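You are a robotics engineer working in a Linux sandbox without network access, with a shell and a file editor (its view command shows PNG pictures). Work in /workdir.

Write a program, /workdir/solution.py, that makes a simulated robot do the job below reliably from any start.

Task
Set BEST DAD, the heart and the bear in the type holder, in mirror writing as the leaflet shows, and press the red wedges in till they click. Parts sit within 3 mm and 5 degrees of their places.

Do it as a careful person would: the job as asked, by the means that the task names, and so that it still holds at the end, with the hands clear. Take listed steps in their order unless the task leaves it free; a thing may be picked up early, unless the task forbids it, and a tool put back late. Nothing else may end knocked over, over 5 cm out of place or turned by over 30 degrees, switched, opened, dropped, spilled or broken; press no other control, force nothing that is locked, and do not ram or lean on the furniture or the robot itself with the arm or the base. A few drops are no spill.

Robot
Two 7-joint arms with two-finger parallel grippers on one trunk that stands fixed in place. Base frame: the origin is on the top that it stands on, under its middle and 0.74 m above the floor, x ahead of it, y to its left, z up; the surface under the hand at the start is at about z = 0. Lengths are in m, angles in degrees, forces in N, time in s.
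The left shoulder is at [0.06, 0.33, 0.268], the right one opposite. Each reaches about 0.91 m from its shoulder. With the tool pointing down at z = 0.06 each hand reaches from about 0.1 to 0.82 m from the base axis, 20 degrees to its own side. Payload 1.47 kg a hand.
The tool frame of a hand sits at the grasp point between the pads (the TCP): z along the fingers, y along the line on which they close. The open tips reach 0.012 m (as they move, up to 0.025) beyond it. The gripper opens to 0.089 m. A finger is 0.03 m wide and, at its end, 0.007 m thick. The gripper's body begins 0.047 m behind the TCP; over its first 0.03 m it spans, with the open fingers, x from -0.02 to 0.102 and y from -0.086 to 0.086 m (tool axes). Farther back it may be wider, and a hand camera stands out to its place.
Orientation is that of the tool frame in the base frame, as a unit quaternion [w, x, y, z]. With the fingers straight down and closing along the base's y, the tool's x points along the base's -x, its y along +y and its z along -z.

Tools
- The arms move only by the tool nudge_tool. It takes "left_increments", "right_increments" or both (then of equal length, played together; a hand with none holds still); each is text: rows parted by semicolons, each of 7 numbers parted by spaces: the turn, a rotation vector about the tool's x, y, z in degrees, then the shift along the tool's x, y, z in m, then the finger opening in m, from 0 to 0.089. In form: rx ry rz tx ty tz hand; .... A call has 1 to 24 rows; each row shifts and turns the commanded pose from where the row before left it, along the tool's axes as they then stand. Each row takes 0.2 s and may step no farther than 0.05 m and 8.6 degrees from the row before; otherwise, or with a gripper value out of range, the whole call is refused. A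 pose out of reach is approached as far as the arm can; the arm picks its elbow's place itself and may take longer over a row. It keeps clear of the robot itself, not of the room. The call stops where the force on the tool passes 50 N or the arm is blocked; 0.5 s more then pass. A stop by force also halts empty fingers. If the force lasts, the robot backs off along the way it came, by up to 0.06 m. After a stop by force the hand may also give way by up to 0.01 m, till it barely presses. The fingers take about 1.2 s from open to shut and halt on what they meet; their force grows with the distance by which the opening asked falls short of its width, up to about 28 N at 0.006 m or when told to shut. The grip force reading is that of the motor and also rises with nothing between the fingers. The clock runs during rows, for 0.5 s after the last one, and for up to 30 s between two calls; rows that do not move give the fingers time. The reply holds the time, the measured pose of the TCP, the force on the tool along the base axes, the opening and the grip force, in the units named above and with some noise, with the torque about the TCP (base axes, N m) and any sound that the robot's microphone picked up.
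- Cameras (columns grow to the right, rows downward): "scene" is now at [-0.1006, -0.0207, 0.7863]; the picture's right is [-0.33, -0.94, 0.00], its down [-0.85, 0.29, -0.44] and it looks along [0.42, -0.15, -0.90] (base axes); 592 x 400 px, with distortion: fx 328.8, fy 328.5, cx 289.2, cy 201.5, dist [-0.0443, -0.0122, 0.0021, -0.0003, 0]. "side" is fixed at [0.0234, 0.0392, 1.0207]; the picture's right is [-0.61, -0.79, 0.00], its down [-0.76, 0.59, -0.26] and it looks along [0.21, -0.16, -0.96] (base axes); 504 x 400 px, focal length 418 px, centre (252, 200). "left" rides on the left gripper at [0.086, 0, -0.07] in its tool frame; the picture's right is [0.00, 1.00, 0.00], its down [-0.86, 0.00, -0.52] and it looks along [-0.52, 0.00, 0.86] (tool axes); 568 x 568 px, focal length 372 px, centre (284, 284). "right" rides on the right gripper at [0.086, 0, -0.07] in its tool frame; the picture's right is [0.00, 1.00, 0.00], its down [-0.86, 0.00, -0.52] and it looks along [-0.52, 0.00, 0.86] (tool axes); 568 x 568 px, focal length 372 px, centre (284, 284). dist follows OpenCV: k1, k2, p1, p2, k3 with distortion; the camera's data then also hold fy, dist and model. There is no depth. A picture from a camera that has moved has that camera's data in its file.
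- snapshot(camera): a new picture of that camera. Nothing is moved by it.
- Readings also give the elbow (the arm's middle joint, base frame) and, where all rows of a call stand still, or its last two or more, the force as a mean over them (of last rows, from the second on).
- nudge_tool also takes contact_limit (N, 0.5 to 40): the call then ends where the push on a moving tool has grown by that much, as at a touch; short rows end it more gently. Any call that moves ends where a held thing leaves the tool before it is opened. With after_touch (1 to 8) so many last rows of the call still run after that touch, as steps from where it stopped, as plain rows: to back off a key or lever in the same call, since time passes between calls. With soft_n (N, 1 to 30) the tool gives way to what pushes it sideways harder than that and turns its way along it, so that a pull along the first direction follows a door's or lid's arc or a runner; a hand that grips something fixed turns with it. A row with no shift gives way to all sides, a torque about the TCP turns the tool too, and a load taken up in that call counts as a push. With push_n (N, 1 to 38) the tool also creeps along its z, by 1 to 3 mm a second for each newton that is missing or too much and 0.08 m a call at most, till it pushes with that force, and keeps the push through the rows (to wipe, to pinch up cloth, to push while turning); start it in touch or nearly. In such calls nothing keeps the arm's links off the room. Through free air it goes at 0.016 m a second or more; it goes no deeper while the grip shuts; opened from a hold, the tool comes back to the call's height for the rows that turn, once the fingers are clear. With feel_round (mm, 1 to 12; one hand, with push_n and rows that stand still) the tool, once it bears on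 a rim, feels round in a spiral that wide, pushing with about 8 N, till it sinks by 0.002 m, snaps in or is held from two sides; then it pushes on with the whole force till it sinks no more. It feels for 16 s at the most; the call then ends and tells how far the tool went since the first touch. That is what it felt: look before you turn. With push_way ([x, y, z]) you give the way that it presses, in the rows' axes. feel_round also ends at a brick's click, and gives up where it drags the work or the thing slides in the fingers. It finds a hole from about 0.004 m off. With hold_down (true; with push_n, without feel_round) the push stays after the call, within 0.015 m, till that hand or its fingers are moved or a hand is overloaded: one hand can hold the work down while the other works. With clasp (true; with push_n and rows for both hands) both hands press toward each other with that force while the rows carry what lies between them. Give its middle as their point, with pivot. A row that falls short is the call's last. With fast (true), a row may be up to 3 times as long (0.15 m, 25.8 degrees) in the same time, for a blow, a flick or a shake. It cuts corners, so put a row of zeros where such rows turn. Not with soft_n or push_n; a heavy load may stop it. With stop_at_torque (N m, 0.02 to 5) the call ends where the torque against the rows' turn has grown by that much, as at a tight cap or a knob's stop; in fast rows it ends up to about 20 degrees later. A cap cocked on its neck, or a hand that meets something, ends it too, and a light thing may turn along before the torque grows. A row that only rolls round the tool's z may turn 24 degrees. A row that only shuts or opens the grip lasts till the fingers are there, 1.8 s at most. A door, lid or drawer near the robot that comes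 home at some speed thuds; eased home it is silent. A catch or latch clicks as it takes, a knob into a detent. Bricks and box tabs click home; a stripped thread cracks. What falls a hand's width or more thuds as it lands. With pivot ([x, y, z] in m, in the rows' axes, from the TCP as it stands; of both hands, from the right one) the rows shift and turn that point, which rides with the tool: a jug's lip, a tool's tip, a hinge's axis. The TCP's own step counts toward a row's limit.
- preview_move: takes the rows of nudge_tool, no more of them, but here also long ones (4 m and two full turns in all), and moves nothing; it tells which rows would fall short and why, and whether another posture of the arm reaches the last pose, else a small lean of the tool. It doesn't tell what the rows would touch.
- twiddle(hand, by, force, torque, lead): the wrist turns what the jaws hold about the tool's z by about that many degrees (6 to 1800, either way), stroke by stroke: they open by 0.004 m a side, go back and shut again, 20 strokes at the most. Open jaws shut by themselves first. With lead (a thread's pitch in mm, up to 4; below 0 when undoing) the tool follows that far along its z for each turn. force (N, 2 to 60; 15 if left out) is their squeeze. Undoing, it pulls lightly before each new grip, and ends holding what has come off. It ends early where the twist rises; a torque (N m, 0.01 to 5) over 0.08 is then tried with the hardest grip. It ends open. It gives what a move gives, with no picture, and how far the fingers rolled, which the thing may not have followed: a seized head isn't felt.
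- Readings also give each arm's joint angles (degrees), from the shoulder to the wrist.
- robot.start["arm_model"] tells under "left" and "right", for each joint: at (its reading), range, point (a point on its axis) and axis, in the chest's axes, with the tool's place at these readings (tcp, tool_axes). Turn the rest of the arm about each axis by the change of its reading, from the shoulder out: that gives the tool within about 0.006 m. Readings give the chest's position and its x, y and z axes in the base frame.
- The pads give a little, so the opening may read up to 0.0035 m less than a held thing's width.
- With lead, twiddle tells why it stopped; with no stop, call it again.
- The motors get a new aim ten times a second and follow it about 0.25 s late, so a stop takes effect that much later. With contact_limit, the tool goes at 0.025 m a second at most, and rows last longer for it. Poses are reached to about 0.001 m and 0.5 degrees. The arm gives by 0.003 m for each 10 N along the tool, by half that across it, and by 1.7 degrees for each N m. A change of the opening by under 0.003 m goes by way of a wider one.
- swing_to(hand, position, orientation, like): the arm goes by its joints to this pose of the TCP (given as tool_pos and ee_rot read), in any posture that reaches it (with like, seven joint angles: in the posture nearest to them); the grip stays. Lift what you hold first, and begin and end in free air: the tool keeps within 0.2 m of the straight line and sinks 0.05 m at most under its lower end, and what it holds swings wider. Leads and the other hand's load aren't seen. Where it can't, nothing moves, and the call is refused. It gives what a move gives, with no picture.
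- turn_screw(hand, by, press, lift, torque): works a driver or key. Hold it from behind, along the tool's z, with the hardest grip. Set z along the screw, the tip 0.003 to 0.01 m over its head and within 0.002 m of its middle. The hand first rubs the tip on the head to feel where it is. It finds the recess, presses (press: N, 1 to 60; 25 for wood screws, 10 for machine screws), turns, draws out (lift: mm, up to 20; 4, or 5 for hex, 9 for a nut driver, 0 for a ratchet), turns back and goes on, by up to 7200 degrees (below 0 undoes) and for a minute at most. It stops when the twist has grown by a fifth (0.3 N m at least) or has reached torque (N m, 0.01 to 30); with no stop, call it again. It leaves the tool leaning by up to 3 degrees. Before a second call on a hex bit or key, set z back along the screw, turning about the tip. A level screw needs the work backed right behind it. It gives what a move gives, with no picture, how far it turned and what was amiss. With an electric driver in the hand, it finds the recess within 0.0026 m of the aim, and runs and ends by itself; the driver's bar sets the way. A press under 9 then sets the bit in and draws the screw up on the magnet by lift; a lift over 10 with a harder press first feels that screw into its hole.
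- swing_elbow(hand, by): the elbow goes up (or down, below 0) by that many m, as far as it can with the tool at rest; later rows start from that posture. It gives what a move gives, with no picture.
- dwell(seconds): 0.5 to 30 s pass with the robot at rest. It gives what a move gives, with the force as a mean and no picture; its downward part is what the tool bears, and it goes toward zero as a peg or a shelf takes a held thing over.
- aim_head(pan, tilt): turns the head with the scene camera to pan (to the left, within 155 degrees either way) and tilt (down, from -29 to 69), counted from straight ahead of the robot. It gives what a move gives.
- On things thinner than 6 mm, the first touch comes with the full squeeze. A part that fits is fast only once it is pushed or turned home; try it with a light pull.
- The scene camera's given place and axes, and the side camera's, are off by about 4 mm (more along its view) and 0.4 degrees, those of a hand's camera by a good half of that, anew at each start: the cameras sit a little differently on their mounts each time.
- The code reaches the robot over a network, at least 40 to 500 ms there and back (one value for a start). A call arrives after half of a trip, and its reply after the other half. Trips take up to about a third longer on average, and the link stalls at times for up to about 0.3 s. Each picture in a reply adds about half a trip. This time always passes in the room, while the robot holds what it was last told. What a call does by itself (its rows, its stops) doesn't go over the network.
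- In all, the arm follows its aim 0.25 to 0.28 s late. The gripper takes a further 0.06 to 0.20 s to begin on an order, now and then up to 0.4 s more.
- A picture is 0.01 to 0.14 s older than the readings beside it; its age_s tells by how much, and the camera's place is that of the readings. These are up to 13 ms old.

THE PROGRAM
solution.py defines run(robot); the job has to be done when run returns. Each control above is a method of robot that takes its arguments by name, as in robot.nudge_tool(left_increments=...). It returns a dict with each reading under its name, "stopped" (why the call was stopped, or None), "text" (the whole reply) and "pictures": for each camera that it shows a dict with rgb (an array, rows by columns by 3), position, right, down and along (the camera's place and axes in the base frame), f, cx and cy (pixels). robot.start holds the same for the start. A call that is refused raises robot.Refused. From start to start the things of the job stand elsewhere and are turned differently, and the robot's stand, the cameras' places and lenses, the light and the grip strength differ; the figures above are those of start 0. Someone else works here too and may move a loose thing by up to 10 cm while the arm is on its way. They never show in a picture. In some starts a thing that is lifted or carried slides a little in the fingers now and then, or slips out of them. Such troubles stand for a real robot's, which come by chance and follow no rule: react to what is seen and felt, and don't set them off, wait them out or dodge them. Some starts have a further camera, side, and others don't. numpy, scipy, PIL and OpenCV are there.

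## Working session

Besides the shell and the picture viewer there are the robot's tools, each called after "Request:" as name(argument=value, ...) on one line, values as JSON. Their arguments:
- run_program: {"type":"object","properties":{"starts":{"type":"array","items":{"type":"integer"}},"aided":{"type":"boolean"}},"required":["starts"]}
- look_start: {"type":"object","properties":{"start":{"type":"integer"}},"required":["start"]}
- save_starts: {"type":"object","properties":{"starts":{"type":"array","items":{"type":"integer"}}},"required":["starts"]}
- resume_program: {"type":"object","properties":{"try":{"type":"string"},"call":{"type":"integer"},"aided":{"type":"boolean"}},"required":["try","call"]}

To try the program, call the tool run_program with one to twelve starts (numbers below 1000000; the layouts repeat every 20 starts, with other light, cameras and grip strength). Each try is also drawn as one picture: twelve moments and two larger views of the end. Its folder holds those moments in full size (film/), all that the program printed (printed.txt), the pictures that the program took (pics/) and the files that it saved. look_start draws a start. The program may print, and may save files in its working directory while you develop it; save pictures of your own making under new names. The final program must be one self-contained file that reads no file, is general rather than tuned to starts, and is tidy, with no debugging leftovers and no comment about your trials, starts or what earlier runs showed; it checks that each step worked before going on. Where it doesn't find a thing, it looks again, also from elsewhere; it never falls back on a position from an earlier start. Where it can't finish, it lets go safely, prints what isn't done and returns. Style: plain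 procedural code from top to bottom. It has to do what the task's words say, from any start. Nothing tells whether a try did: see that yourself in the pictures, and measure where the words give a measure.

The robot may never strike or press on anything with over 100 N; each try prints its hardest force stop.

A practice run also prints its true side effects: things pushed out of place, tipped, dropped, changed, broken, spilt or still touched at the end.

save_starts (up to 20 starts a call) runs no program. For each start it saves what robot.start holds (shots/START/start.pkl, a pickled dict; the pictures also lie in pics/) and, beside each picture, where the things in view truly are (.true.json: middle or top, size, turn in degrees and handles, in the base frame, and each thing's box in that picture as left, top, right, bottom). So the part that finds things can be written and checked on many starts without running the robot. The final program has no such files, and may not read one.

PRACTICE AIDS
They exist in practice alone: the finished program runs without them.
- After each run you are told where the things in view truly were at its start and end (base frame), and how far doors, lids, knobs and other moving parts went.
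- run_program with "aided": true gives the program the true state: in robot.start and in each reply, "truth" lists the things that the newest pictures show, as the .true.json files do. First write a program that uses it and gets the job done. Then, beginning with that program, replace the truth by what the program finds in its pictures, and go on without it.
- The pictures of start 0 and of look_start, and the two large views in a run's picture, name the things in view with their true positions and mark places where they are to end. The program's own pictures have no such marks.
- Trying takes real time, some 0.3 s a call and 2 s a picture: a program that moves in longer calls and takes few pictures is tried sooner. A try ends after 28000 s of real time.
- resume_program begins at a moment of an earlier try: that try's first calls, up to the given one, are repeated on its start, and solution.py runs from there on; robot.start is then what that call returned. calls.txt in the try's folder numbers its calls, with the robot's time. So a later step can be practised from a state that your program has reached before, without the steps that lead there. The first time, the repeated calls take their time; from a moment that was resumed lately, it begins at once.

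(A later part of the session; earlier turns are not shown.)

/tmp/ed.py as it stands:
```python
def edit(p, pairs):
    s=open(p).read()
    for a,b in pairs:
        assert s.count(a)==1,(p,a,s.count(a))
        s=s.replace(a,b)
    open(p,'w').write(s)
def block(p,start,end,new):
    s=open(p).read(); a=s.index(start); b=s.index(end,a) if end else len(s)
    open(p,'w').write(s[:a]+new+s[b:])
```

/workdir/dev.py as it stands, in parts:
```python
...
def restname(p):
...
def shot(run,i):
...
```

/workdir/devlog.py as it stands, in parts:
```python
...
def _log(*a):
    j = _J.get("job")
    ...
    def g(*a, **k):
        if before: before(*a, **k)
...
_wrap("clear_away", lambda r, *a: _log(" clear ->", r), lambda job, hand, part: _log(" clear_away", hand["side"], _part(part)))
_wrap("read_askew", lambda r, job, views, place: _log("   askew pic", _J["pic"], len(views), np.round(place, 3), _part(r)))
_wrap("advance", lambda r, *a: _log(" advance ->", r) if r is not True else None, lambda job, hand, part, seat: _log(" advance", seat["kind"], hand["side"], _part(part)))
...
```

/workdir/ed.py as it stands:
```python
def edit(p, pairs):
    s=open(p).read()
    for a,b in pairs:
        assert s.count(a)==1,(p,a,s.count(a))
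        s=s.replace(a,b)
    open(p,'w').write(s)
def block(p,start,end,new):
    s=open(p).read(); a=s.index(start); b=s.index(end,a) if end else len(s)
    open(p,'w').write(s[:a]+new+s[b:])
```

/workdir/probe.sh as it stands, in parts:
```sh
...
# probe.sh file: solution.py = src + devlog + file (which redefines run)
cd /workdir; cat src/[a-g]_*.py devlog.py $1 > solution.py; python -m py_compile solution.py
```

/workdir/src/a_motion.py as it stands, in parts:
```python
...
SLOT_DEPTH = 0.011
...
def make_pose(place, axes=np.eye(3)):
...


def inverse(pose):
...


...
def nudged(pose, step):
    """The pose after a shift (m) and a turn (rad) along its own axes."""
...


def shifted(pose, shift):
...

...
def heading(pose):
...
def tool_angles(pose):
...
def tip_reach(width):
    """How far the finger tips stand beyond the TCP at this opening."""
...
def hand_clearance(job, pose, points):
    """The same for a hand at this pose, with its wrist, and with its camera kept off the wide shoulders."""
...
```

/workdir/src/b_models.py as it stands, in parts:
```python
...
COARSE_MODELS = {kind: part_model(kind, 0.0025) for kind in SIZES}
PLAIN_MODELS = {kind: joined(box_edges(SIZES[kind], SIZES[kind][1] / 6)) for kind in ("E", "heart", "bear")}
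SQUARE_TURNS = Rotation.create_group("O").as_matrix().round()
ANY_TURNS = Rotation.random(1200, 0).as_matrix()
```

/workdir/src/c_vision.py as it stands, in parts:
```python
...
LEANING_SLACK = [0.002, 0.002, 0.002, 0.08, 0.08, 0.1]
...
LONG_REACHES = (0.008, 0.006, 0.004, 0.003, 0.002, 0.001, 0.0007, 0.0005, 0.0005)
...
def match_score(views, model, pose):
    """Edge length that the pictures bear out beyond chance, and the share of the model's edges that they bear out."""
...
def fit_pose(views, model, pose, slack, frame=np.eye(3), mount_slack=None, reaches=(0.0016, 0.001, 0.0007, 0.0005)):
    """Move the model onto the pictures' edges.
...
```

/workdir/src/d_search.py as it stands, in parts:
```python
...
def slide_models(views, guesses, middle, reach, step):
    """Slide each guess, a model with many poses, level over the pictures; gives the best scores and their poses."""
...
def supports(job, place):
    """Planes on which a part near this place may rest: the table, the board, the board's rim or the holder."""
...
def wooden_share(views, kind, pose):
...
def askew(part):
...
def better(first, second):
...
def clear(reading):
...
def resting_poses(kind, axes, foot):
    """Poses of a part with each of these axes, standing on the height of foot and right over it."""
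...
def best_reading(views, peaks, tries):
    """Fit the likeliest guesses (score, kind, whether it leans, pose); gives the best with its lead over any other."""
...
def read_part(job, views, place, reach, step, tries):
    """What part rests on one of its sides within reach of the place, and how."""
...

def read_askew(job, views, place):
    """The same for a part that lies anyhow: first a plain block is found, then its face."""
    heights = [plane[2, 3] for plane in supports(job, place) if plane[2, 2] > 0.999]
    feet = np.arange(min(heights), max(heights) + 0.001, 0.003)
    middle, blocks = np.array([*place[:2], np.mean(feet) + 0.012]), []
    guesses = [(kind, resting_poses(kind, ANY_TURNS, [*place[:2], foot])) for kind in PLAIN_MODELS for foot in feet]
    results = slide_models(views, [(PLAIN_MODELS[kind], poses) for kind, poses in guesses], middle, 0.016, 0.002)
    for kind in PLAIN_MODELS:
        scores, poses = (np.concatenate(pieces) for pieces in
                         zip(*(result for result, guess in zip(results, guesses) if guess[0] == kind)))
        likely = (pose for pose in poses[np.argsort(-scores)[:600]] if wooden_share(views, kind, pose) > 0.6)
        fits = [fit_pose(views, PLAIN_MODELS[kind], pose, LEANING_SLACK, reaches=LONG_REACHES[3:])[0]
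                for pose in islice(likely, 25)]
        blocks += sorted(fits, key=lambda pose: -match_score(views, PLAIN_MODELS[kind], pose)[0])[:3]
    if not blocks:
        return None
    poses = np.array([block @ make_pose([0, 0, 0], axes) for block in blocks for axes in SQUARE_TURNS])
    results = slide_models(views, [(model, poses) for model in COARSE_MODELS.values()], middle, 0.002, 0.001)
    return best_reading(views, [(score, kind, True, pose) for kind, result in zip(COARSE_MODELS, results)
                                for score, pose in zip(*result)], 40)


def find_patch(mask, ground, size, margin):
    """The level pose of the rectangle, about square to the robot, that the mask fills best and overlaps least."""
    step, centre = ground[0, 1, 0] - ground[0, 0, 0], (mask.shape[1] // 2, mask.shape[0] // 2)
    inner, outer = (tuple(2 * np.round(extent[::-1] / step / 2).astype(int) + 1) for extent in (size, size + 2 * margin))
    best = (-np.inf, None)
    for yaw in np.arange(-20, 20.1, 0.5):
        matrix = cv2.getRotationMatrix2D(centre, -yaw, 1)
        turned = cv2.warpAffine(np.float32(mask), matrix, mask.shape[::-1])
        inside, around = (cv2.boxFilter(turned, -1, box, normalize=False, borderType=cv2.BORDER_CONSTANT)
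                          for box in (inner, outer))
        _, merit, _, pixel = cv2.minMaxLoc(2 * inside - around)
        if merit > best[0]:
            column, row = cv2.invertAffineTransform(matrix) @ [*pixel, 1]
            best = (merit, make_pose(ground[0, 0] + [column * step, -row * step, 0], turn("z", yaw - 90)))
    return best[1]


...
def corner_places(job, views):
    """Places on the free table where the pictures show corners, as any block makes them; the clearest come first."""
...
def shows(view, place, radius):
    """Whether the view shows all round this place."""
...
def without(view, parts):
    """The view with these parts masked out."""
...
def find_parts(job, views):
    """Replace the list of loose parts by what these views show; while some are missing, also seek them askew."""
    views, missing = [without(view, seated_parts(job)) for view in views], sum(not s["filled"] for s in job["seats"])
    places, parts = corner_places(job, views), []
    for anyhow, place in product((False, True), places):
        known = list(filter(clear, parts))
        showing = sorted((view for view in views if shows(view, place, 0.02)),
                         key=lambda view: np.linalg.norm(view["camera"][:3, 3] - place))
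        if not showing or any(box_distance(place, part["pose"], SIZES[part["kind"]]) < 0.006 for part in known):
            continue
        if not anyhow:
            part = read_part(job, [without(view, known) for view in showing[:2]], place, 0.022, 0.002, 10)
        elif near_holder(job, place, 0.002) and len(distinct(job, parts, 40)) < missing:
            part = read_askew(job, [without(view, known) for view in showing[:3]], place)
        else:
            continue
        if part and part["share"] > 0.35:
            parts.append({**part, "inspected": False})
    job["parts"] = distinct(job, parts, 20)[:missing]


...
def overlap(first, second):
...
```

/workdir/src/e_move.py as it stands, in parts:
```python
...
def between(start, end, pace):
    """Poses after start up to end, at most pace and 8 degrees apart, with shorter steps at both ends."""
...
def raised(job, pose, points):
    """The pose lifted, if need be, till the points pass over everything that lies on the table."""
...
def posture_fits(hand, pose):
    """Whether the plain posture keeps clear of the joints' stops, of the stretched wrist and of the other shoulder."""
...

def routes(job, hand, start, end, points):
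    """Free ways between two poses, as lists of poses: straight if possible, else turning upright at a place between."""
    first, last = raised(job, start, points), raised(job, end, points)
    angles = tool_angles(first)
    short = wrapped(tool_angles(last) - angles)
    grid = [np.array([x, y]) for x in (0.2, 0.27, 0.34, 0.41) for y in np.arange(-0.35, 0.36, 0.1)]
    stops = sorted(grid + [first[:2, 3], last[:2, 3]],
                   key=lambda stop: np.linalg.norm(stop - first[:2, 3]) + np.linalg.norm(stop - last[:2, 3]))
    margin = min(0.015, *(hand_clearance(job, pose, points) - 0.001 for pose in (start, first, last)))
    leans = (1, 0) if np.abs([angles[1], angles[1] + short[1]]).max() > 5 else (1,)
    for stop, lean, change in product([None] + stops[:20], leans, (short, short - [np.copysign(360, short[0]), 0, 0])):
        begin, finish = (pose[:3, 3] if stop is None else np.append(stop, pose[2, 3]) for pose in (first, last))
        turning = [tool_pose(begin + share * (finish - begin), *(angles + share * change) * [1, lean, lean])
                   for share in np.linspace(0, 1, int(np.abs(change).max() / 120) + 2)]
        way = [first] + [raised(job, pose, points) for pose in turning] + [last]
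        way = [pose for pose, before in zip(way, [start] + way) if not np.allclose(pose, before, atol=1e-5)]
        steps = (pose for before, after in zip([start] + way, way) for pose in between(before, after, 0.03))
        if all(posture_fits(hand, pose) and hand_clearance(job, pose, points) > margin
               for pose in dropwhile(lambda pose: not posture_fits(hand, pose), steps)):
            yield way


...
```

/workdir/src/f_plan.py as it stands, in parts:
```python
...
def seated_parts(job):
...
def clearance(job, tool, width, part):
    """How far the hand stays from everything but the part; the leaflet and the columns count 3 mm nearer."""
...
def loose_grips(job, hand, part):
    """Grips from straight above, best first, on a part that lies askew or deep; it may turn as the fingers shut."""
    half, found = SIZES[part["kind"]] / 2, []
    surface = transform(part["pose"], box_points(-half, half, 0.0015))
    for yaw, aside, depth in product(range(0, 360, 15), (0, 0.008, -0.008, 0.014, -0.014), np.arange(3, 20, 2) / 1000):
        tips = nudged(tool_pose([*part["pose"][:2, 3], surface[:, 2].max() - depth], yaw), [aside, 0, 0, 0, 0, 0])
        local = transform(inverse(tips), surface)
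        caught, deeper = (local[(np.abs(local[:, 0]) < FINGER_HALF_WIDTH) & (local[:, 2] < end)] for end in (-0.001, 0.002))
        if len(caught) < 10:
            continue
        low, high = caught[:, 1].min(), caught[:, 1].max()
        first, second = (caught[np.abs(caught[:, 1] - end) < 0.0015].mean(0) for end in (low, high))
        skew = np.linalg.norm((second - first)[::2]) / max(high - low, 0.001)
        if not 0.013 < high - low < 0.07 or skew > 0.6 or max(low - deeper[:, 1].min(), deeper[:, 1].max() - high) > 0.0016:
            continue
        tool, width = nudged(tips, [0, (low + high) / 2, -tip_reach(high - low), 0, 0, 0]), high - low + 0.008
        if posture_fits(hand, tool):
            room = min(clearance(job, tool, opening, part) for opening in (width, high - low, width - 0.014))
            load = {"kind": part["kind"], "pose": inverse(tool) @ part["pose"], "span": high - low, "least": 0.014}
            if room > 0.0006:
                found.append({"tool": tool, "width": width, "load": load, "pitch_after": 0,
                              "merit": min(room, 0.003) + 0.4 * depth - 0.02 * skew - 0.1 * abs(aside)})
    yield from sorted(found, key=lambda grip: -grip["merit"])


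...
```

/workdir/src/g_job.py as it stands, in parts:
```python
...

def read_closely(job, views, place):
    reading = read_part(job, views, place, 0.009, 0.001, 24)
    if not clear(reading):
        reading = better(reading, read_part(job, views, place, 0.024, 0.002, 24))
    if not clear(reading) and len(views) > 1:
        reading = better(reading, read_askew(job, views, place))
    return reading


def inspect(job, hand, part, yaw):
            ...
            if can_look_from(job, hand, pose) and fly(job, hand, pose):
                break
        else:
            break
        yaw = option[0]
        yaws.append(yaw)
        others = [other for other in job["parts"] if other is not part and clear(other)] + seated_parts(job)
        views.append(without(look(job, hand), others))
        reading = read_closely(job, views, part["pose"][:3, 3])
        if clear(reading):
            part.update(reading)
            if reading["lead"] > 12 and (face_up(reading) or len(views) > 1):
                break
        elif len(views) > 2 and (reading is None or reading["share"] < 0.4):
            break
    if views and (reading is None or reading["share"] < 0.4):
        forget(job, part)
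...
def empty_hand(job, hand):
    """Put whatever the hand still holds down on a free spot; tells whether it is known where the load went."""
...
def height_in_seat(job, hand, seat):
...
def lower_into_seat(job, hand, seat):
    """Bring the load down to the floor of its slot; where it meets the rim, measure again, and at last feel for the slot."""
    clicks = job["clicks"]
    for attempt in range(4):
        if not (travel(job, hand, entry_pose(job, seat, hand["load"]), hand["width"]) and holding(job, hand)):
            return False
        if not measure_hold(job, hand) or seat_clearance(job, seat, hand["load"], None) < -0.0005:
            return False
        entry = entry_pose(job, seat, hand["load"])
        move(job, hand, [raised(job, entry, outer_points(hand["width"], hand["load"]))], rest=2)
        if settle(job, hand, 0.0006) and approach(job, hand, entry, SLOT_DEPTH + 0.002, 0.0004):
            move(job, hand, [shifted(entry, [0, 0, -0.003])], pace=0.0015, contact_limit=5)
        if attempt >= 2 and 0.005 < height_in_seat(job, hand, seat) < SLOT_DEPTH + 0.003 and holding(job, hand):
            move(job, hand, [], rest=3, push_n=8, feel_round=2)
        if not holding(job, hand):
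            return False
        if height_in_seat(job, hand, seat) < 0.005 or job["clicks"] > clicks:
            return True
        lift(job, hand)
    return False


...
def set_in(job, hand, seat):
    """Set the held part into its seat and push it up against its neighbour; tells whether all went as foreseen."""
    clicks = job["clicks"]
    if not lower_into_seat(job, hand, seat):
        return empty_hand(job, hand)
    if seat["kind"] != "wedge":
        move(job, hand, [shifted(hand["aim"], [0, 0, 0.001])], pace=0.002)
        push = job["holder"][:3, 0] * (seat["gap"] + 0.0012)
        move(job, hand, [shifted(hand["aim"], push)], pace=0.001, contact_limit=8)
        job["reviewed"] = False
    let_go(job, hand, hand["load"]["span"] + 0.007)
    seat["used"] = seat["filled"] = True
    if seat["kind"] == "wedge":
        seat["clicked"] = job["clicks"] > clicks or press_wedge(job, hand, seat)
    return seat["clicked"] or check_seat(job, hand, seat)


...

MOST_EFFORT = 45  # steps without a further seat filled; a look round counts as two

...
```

```bash
cd /workdir && python - <<'E'
from ed import *
edit('src/e_move.py',[('''        way = [first] + [raised(job, pose, points) for pose in turning] + [last]
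        way = [pose for pose, before in zip(way, [start] + way) if not np.allclose(pose, before, atol=1e-5)]
        steps = (pose for before, after in zip([start] + way, way) for pose in between(before, after, 0.03))
        if all(posture_fits(hand, pose) and hand_clearance(job, pose, points) > margin
               for pose in dropwhile(lambda pose: not posture_fits(hand, pose), steps)):
            yield way
''','''        way = [first] + [raised(job, pose, points) for pose in turning] + [last]
        if all(posture_fits(hand, pose) and hand_clearance(job, pose, points) > margin
               for pose in dropwhile(lambda pose: not posture_fits(hand, pose), steps_along([start] + way))):
            dip = max(raised(job, pose, points)[2, 3] - pose[2, 3] for pose in steps_along(way))
            way = [shifted(pose, [0, 0, round(dip, 3)]) for pose in way] + [last]
            yield [pose for pose, before in zip(way, [start] + way) if not np.allclose(pose, before, atol=1e-5)]
'''),
('''def routes(job, hand, start, end, points):
    """Free ways between two poses, as lists of poses: straight if possible, else turning upright at a place between."""
''','''def steps_along(poses):
    return (pose for before, after in zip(poses, poses[1:]) for pose in between(before, after, 0.03))


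def routes(job, hand, start, end, points):
    """Free ways between two poses, as lists of poses: straight if possible, else turning at a place in between.

    A load swings lower while the hand tilts, so each way is lifted by as much as it would dip.
    """
''')])
edit('src/g_job.py',[('''def read_closely(job, views, place):
    reading = read_part(job, views, place, 0.009, 0.001, 24)
''','''def read_closely(job, views, part):
    place = part["pose"][:3, 3]
    reading = read_part(job, views, place, 0.009, 0.001, 24)
    if askew(part):
        reading = better(reading, best_reading(views, [(0.0, part["kind"], True, part["pose"])], 1))
'''),
('read_closely(job, views, part["pose"][:3, 3])','read_closely(job, views, part)'),
('''        if height_in_seat(job, hand, seat) < 0.005 or job["clicks"] > clicks:
            return True
''','''        if height_in_seat(job, hand, seat) < 0.005 or job["clicks"] > clicks:
            return True
        if height_in_seat(job, hand, seat) > SLOT_DEPTH + 0.005:
            return False
'''),
('''    if not lower_into_seat(job, hand, seat):
        return empty_hand(job, hand)
''','''    if not lower_into_seat(job, hand, seat):
        empty_hand(job, hand)
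        return False
'''),
('MOST_EFFORT = 45','MOST_EFFORT = 90')])
edit('src/d_search.py',[('''    places, parts = corner_places(job, views), []
    for anyhow, place in product((False, True), places):
''','''    left = [(job["holder"] @ seat["pose"])[:3, 3] for seat in job["seats"] if seat["used"] and not seat["filled"]]
    parts = []
    for anyhow, place in product((False, True), left + corner_places(job, views)):
''')])
edit('src/f_plan.py',[('''        tool, width = nudged(tips, [0, (low + high) / 2, -tip_reach(high - low), 0, 0, 0]), high - low + 0.008
        if posture_fits(hand, tool):
            room = min(clearance(job, tool, opening, part) for opening in (width, high - low, width - 0.014))
            load = {"kind": part["kind"], "pose": inverse(tool) @ part["pose"], "span": high - low, "least": 0.014}
            if room > 0.0006:
                found.append({"tool": tool, "width": width, "load": load, "pitch_after": 0,
                              "merit": min(room, 0.003) + 0.4 * depth - 0.02 * skew - 0.1 * abs(aside)})
''','''        span = high - low
        tool = nudged(tips, [0, (low + high) / 2, -tip_reach(span), 0, 0, 0])
        load = {"kind": part["kind"], "pose": inverse(tool) @ part["pose"], "span": span, "least": 0.014}
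        for width in (span + 0.008, span + 0.004) if posture_fits(hand, tool) else ():
            room = min(clearance(job, tool, opening, part) for opening in (width, span, span - 0.006))
            if room > 0.0006:
                merit = min(room, 0.003) + 0.4 * depth - 0.02 * skew - 0.1 * abs(aside) + 0.3 * (width - span)
                found.append({"tool": tool, "width": width, "load": load, "pitch_after": 0, "merit": merit})
                break
''')])
E
cat > /tmp/t14.py <<'E'
exec(open('/workdir/dev.py').read())
def P(p): return None if p is None else "%s %s %s yaw %.0f sc %.0f sh %.2f lead %.0f"%(p['kind'],restname(p['pose']),np.round(p['pose'][:3,3]*1000),heading(p['pose']),p['score'],p['share'],p['lead'])
for rng in ((86,96),(97,107),(120,130)):
    V=[shot('022_start76',i) for i in range(*rng)]
    j=V[-1][0]; t=time.time()
    find_parts(j,[v for _,_,v in V[4:]+V[:4]]); print(rng,'%.0fs'%(time.time()-t),[P(p) for p in j['parts'] if p['kind']!='wedge'])
    S=[p for p in j['parts'] if p['kind']=='S']
    if S:
        for side,h in j['hands'].items():
            print(side,[(np.round(tool_angles(g['tool'])[0]),np.round(g['width']*1000),np.round(g['load']['pose'][:3,3]*1000)) for g in islice(loose_grips(j,h,S[0]),3)])
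for ii in ((153,154,155),(166,167,168),(180,181,182)):
    j,h,_=shot('022_start76',ii[0]); part=[p for p in j['parts'] if p['kind']=='S'][0]; views=[]
    for i in ii:
        others = [other for other in j["parts"] if other is not part and clear(other)] + seated_parts(j)
        views.append(without(shot('022_start76',i)[2],others)); print(i,P(read_closely(j,views,part)))
    for side,h in j['hands'].items():
        print(side,[(np.round(tool_angles(g['tool'])[0]),np.round(g['width']*1000),np.round(g['load']['pose'][:3,3]*1000)) for g in islice(loose_grips(j,h,part),3)])
E
python /tmp/t14.py
```

```text
(86, 96) 26s ['T +z 0 [292. -27.  24.] yaw -89 sc 106 sh 0.54 lead 41', 'S +y43 [291. -45.  29.] yaw 87 sc 40 sh 0.48 lead 14']
left [(np.float64(0.0), np.float64(23.0), array([ 0.,  0., 36.])), (np.float64(180.0), np.float64(23.0), array([ 0., -0., 36.])), (np.float64(0.0), np.float64(23.0), array([ 0.,  0., 38.]))]
right [(np.float64(0.0), np.float64(23.0), array([ 0.,  0., 36.])), (np.float64(180.0), np.float64(23.0), array([ 0., -0., 36.])), (np.float64(0.0), np.float64(23.0), array([ 0.,  0., 38.]))]
(97, 107) 32s ['T +z 1 [292. -27.  25.] yaw -89 sc 131 sh 0.55 lead 34']
(120, 130) 37s ['T +z 0 [292. -27.  25.] yaw -89 sc 115 sh 0.56 lead 36']
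153 S -y42 [291. -43.  29.] yaw -89 sc 26 sh 0.69 lead 26
154 S -y43 [291. -42.  29.] yaw -90 sc 74 sh 0.64 lead 74
155 S -y43 [291. -42.  29.] yaw -90 sc 117 sh 0.64 lead 117
left [(np.float64(90.0), np.float64(35.0), array([ 0.,  0., 23.])), (np.float64(-90.0), np.float64(35.0), array([ 0.,  0., 23.])), (np.float64(90.0), np.float64(35.0), array([ 8., -0., 23.]))]
right [(np.float64(90.0), np.float64(35.0), array([ 0.,  0., 23.])), (np.float64(-90.0), np.float64(35.0), array([ 0.,  0., 23.])), (np.float64(90.0), np.float64(35.0), array([ 8., -0., 23.]))]
166 S -y42 [292. -43.  30.] yaw -91 sc 41 sh 0.66 lead 41
167 S -y43 [291. -42.  29.] yaw -91 sc 60 sh 0.67 lead 60
168 S -y43 [291. -42.  29.] yaw -90 sc 84 sh 0.67 lead 84
left [(np.float64(90.0), np.float64(35.0), array([ 0.,  0., 23.])), (np.float64(-90.0), np.float64(35.0), array([ 0.,  0., 23.])), (np.float64(90.0), np.float64(35.0), array([-8.,  0., 23.]))]
right [(np.float64(90.0), np.float64(35.0), array([ 0.,  0., 23.])), (np.float64(-90.0), np.float64(35.0), array([ 0.,  0., 23.])), (np.float64(90.0), np.float64(35.0), array([-8.,  0., 23.]))]
180 S -y42 [291. -43.  29.] yaw -89 sc 26 sh 0.70 lead 26
181 S -y43 [291. -42.  29.] yaw -89 sc 74 sh 0.64 lead 74
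182 S -y43 [291. -43.  29.] yaw -90 sc 100 sh 0.59 lead 100
left [(np.float64(90.0), np.float64(35.0), array([ 0.,  0., 23.])), (np.float64(-90.0), np.float64(35.0), array([ 0.,  0., 23.])), (np.float64(90.0), np.float64(35.0), array([ 8., -0., 23.]))]
right [(np.float64(90.0), np.float64(35.0), array([ 0.,  0., 23.])), (np.float64(-90.0), np.float64(35.0), array([ 0.,  0., 23.])), (np.float64(90.0), np.float64(35.0), array([ 8., -0., 23.]))]
```

```bash
cd /workdir && cat > /tmp/t15.py <<'E'
exec(open('/workdir/dev.py').read())
def P(p): return None if p is None else "%s %s %s yaw %.0f sc %.0f sh %.2f lead %.0f"%(p['kind'],restname(p['pose']),np.round(p['pose'][:3,3]*1000),heading(p['pose']),p['score'],p['share'],p['lead'])
for rng in ((86,96),(97,107),(109,119),(120,130),(132,142)):
    V=[shot('022_start76',i) for i in range(*rng)]
    j=V[-1][0]; t=time.time()
    views=[v for _,_,v in V]
    T={'kind':'T','pose':j['holder']@j['seats'][3]['pose']}
    place=(j['holder']@j['seats'][2]['pose'])[:3,3]
    showing = sorted((view for view in views if shows(view, place, 0.02)), key=lambda view: np.linalg.norm(view["camera"][:3, 3] - place))
    print(rng,len(showing),[round(np.linalg.norm(view["camera"][:3, 3] - place),2) for view in showing])
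    for n in (3,4):
        print('  masked',n,P(read_askew(j,[without(v,seated_parts(j)+[T]) for v in showing[:n]],place)))
        print('  open  ',n,P(read_askew(j,showing[:n],place)))
E
python /tmp/t15.py
```

```text
(86, 96) 6 [np.float64(0.16), np.float64(0.18), np.float64(0.22), np.float64(0.22), np.float64(0.36), np.float64(0.36)]
  masked 3 S -y43 [291. -44.  29.] yaw -90 sc 71 sh 0.64 lead 41
  open   3 S -y43 [291. -44.  29.] yaw -89 sc 147 sh 0.55 lead 71
  masked 4 S -y43 [291. -44.  29.] yaw -90 sc 101 sh 0.63 lead 64
  open   4 S -y43 [291. -44.  29.] yaw -90 sc 193 sh 0.55 lead 88
(97, 107) 6 [np.float64(0.16), np.float64(0.18), np.float64(0.21), np.float64(0.22), np.float64(0.36), np.float64(0.37)]
  masked 3 heart -z23 [298. -40.  30.] yaw 89 sc 30 sh 0.48 lead 3
  open   3 S -y43 [291. -44.  29.] yaw -88 sc 145 sh 0.55 lead 66
  masked 4 S -y43 [292. -44.  28.] yaw -90 sc 69 sh 0.51 lead 34
  open   4 S -y43 [291. -43.  29.] yaw -89 sc 199 sh 0.55 lead 66
(109, 119) 6 [np.float64(0.16), np.float64(0.18), np.float64(0.22), np.float64(0.22), np.float64(0.35), np.float64(0.36)]
  masked 3 S +x 7 [296. -39.  23.] yaw -173 sc 12 sh 0.41 lead 0
  open   3 E +z17 [290. -56.  26.] yaw -90 sc 77 sh 0.40 lead 20
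  masked 4 A -z14 [294. -46.  22.] yaw -8 sc 22 sh 0.42 lead 0
  open   4 S -y43 [291. -43.  29.] yaw -90 sc 184 sh 0.53 lead 79
(120, 130) 6 [np.float64(0.16), np.float64(0.18), np.float64(0.21), np.float64(0.22), np.float64(0.36), np.float64(0.36)]
  masked 3 A -z22 [298. -39.  30.] yaw 88 sc 29 sh 0.47 lead 1
  open   3 S -y44 [291. -44.  29.] yaw -90 sc 159 sh 0.57 lead 102
  masked 4 A -z21 [298. -47.  30.] yaw -90 sc 38 sh 0.44 lead 2
  open   4 S -y44 [291. -44.  29.] yaw -90 sc 214 sh 0.57 lead 86
(132, 142) 6 [np.float64(0.16), np.float64(0.17), np.float64(0.22), np.float64(0.22), np.float64(0.36), np.float64(0.37)]
  masked 3 S -y42 [291. -43.  29.] yaw -90 sc 74 sh 0.66 lead 54
  open   3 S -y42 [291. -43.  29.] yaw -90 sc 151 sh 0.56 lead 80
  masked 4 S +y38 [291. -44.  30.] yaw 89 sc 53 sh 0.46 lead 33
  open   4 S -y43 [291. -43.  29.] yaw -90 sc 203 sh 0.56 lead 93
```

```bash
cd /workdir && ls runs | tail -32 | tr '\n' ' '; grep -h "askew\|review" runs/01[4-9]_start42/log.txt | cut -c1-140 | head -30; ls /tmp/t*.py; grep -l read_askew /tmp/*.py
```

```text
011_start40 011_start42 011_start48 011_start52 012_start34 013_start40 013_start42 013_start48 013_start52 014_start42 015_start42 016_start42 017_start42 018_start42 019_start42 020_start48 021_start61 021_start63 021_start65 021_start66 021_start67 021_start68 022_start69 022_start70 022_start71 022_start72 022_start73 022_start75 022_start76 022_start77 022_start78 022_start79 1181.0 review 4 BES.DAD..... [ 0.3193 -0.1005]
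1224.3    askew pic 10 3 [ 0.308 -0.024  0.02 ] None
1224.3    askew pic 10 3 [ 0.338 -0.048  0.02 ] None
1224.3    askew pic 10 3 [ 0.293 -0.113  0.02 ] heart +y42 (0.2988 -0.1147 0.0297) yaw -91.2 sc 66 sh 0.64 lead 7
1280.2 end calls 36 cpu 51 {'fit_pose': 4, 'read_part': 30, 'read_askew': 16, 'find_parts': 47, 'look_again': 48}
1181.0 review 4 BES.DAD..... [ 0.3193 -0.1004]
1224.3    askew pic 10 3 [ 0.292 -0.091  0.02 ] heart +y44 (0.2991 -0.1119 0.0307) yaw -96.9 sc 34 sh 0.43 lead 2
1224.3    askew pic 10 3 [ 0.337 -0.048  0.02 ] None
1224.3    askew pic 10 3 [ 0.308 -0.024  0.02 ] None
1224.3    askew pic 10 3 [ 0.293 -0.114  0.02 ] heart +y42 (0.2987 -0.1146 0.0297) yaw -91.4 sc 71 sh 0.63 lead 9
1304.5 review 4 BES.DAD..... [ 0.3196 -0.1005]
1348.9    askew pic 21 3 [ 0.338 -0.115  0.02 ] T +z1 (0.3409 -0.1159 0.0241) yaw -91.7 sc 118 sh 0.52 lead 30
1348.9    askew pic 21 3 [ 0.293 -0.091  0.02 ] B -z45 (0.2973 -0.1102 0.0268) yaw -37.3 sc 22 sh 0.35 lead 6
1348.9    askew pic 21 3 [ 0.288 -0.109  0.02 ] heart +y44 (0.2986 -0.1149 0.0283) yaw -89.9 sc 90 sh 0.63 lead 15
1399.7    askew pic 23 2 [ 0.305 -0.124  0.022] heart +y36 (0.3011 -0.1150 0.0299) yaw -89.9 sc 56 sh 0.69 lead 3
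1419.3    askew pic 24 3 [ 0.301 -0.115  0.03 ] heart -z36 (0.2994 -0.1148 0.0285) yaw 89.6 sc 64 sh 0.60 lead 2
1445.8    askew pic 25 4 [ 0.299 -0.115  0.029] heart +y42 (0.2990 -0.1146 0.0296) yaw -90.8 sc 124 sh 0.64 lead 52
1532.2 review 4 BES.DA...... [ 0.3195 -0.1007]
1641.0 review 4 BE..DA...... [ 0.3197 -0.1007]
1773.6 review 4 BES.DA...... [ 0.3196 -0.1004]
2292.9 review 4 BESTDADhb... [ 0.3197 -0.1007]
2343.0 review 4 BESTDADhb... [ 0.3198 -0.1007]
2590.8 end calls 488 cpu 273 {'fit_pose': 28, 'match_score': 4, 'review_seats': 3, 'read_part': 175, 'read_askew': 66, 'find_parts': 189, 'l
/tmp/t1.py
/tmp/t10.py
/tmp/t11.py
/tmp/t12.py
/tmp/t13.py
/tmp/t14.py
/tmp/t15.py
/tmp/t2.py
/tmp/t3.py
/tmp/t4.py
/tmp/t4b.py
/tmp/t5.py
/tmp/t6.py
/tmp/t7.py
/tmp/t8.py
/tmp/t9.py
/tmp/t15.py
/tmp/t9.py
```

```bash
cd /workdir && python - <<'E'
from ed import *
block('src/d_search.py','def read_askew(','def find_patch(','''def read_askew(job, views, place, others):
    """The same for a part that lies anyhow, even on top of others: first a plain block is found, then its face."""
    whole = [{**view, "free": view["open"]} for view in views]
    heights = [plane[2, 3] for plane in supports(job, place) if plane[2, 2] > 0.999]
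    feet = np.arange(min(heights), max(heights) + 0.001, 0.003)
    middle, blocks = np.array([*place[:2], np.mean(feet) + 0.012]), []
    for kind, model in PLAIN_MODELS.items():
        guesses = [(model, resting_poses(kind, ANY_TURNS, [*place[:2], foot])) for foot in feet]
        scores, poses = map(np.concatenate, zip(*slide_models(whole, guesses, middle, 0.016, 0.002)))
        likely = (pose for pose in poses[np.argsort(-scores)[:1500]] if wooden_share(whole, kind, pose) > 0.6
                  and not any(overlap({"kind": kind, "pose": pose}, other) for other in others))
        fits = [fit_pose(whole, model, pose, LEANING_SLACK, reaches=LONG_REACHES[3:])[0] for pose in islice(likely, 25)]
        blocks += sorted(fits, key=lambda pose: -match_score(views, model, pose)[0])[:3]
    if not blocks:
        return None
    poses = np.array([block @ make_pose([0, 0, 0], axes) for block in blocks for axes in SQUARE_TURNS])
    results = slide_models(whole, [(model, poses) for model in COARSE_MODELS.values()], middle, 0.002, 0.001)
    return best_reading(views, [(score, kind, True, pose) for kind, result in zip(COARSE_MODELS, results)
                                for score, pose in zip(*result)], 40)


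''')
edit('src/d_search.py',[('read_askew(job, [without(view, known) for view in showing[:3]], place)','read_askew(job, [without(view, known) for view in showing[:4]], place, known + seated_parts(job))')])
edit('src/g_job.py',[('def read_closely(job, views, part):','def read_closely(job, views, part, others):'),('read_askew(job, views, place))','read_askew(job, views, place, others))'),('reading = read_closely(job, views, part)','reading = read_closely(job, views, part, others)')])
edit('devlog.py',[('lambda r, job, views, place: _log("   askew','lambda r, job, views, place, o: _log("   askew')])
E
cat > /tmp/t15.py <<'E'
exec(open('/workdir/dev.py').read())
def P(p): return None if p is None else "%s %s %s yaw %.0f sc %.0f sh %.2f lead %.0f"%(p['kind'],restname(p['pose']),np.round(p['pose'][:3,3]*1000),heading(p['pose']),p['score'],p['share'],p['lead'])
sets=[('022_start76',r) for r in ((86,96),(97,107),(109,119),(120,130),(132,142))] if sys.argv[1]=='a' else [('019_start42',r) for r in ((1,11),(12,22))]+[('022_start76',(196,206)),('022_start76',(210,220))]
for run,rng in sets:
    V=[shot(run,i) for i in range(*rng)]
    j=V[-1][0]; t=time.time()
    find_parts(j,[v for _,_,v in V[4:]+V[:4]]); print(run,rng,'%.0fs'%(time.time()-t),[P(p) for p in j['parts'] if p['kind']!='wedge'])
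E
python /tmp/t15.py a & python /tmp/t15.py b; wait
```

```text
019_start42 (1, 11) 39s ['T +z 0 [ 340. -116.   25.] yaw -92 sc 145 sh 0.66 lead 40', 'heart +y42 [ 299. -115.   30.] yaw -91 sc 110 sh 0.64 lead 23', 'bear -z 0 [320. -76.  37.] yaw 149 sc 93 sh 0.57 lead 49']
019_start42 (12, 22) 37s ['bear +z 0 [320.  76.  19.] yaw -30 sc 184 sh 0.62 lead 60', 'heart +y43 [ 299. -115.   28.] yaw -90 sc 120 sh 0.61 lead 28', 'T +z 0 [ 341. -116.   24.] yaw -92 sc 93 sh 0.50 lead 27']
022_start76 (196, 206) 32s ['S -y43 [291. -38.  29.] yaw -89 sc 164 sh 0.61 lead 164', 'T +z 0 [332. 177.  20.] yaw -89 sc 150 sh 0.66 lead 35', 'B +z 0 [291. -74.  25.] yaw -89 sc 116 sh 0.52 lead 34', 'E +z 0 [291. -56.  25.] yaw -90 sc 95 sh 0.58 lead 85']
022_start76 (210, 220) 35s ['S -y43 [290. -38.  29.] yaw -90 sc 182 sh 0.64 lead 89', 'T +z 0 [332. 177.  20.] yaw -89 sc 133 sh 0.63 lead 26', 'E +z 0 [291. -56.  25.] yaw -90 sc 116 sh 0.54 lead 58', 'B +z 0 [291. -74.  25.] yaw -88 sc 101 sh 0.50 lead 24']
022_start76 (86, 96) 25s ['S -y43 [291. -44.  29.] yaw -90 sc 102 sh 0.64 lead 55', 'T +z 0 [292. -27.  24.] yaw -89 sc 106 sh 0.54 lead 41']
022_start76 (97, 107) 32s ['S -y43 [291. -43.  29.] yaw -89 sc 116 sh 0.54 lead 70', 'T +z 0 [292. -27.  24.] yaw -90 sc 92 sh 0.49 lead 26']
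022_start76 (109, 119) 28s ['S -y44 [291. -43.  29.] yaw -90 sc 96 sh 0.61 lead 56', 'T +z 0 [291. -27.  25.] yaw -89 sc 99 sh 0.53 lead 45']
022_start76 (120, 130) 33s ['S -y44 [291. -44.  29.] yaw -90 sc 105 sh 0.66 lead 61', 'T +z 0 [292. -27.  25.] yaw -89 sc 115 sh 0.56 lead 36']
022_start76 (132, 142) 26s ['S -y42 [291. -43.  29.] yaw -90 sc 110 sh 0.64 lead 57', 'T +z 0 [291. -27.  25.] yaw -89 sc 89 sh 0.50 lead 36']
```

```bash
cd /workdir && ls && wc -l src/*.py && cat build.sh
```

```text
__pycache__
an.sh
bak
build.sh
cal.pkl
dev.py
devlog.py
ed.py
glyphs.json
lg.sh
lib.py
montecarlo.py
pics
plantest.py
probe.sh
resume_head.py
runs
shots
solution.py
src
start0
v
vis.py
  139 src/a_motion.py
  122 src/b_models.py
  144 src/c_vision.py
  302 src/d_search.py
  253 src/e_move.py
  214 src/f_plan.py
  471 src/g_job.py
 1645 total
#!/bin/bash
# build.sh [final]: concatenates src/*.py into solution.py (with logging unless 'final')
cd /workdir; cat src/[a-g]_*.py > solution.py; [ "$1" = final ] || cat devlog.py >> solution.py; python -m py_compile solution.py && wc -l solution.py
```

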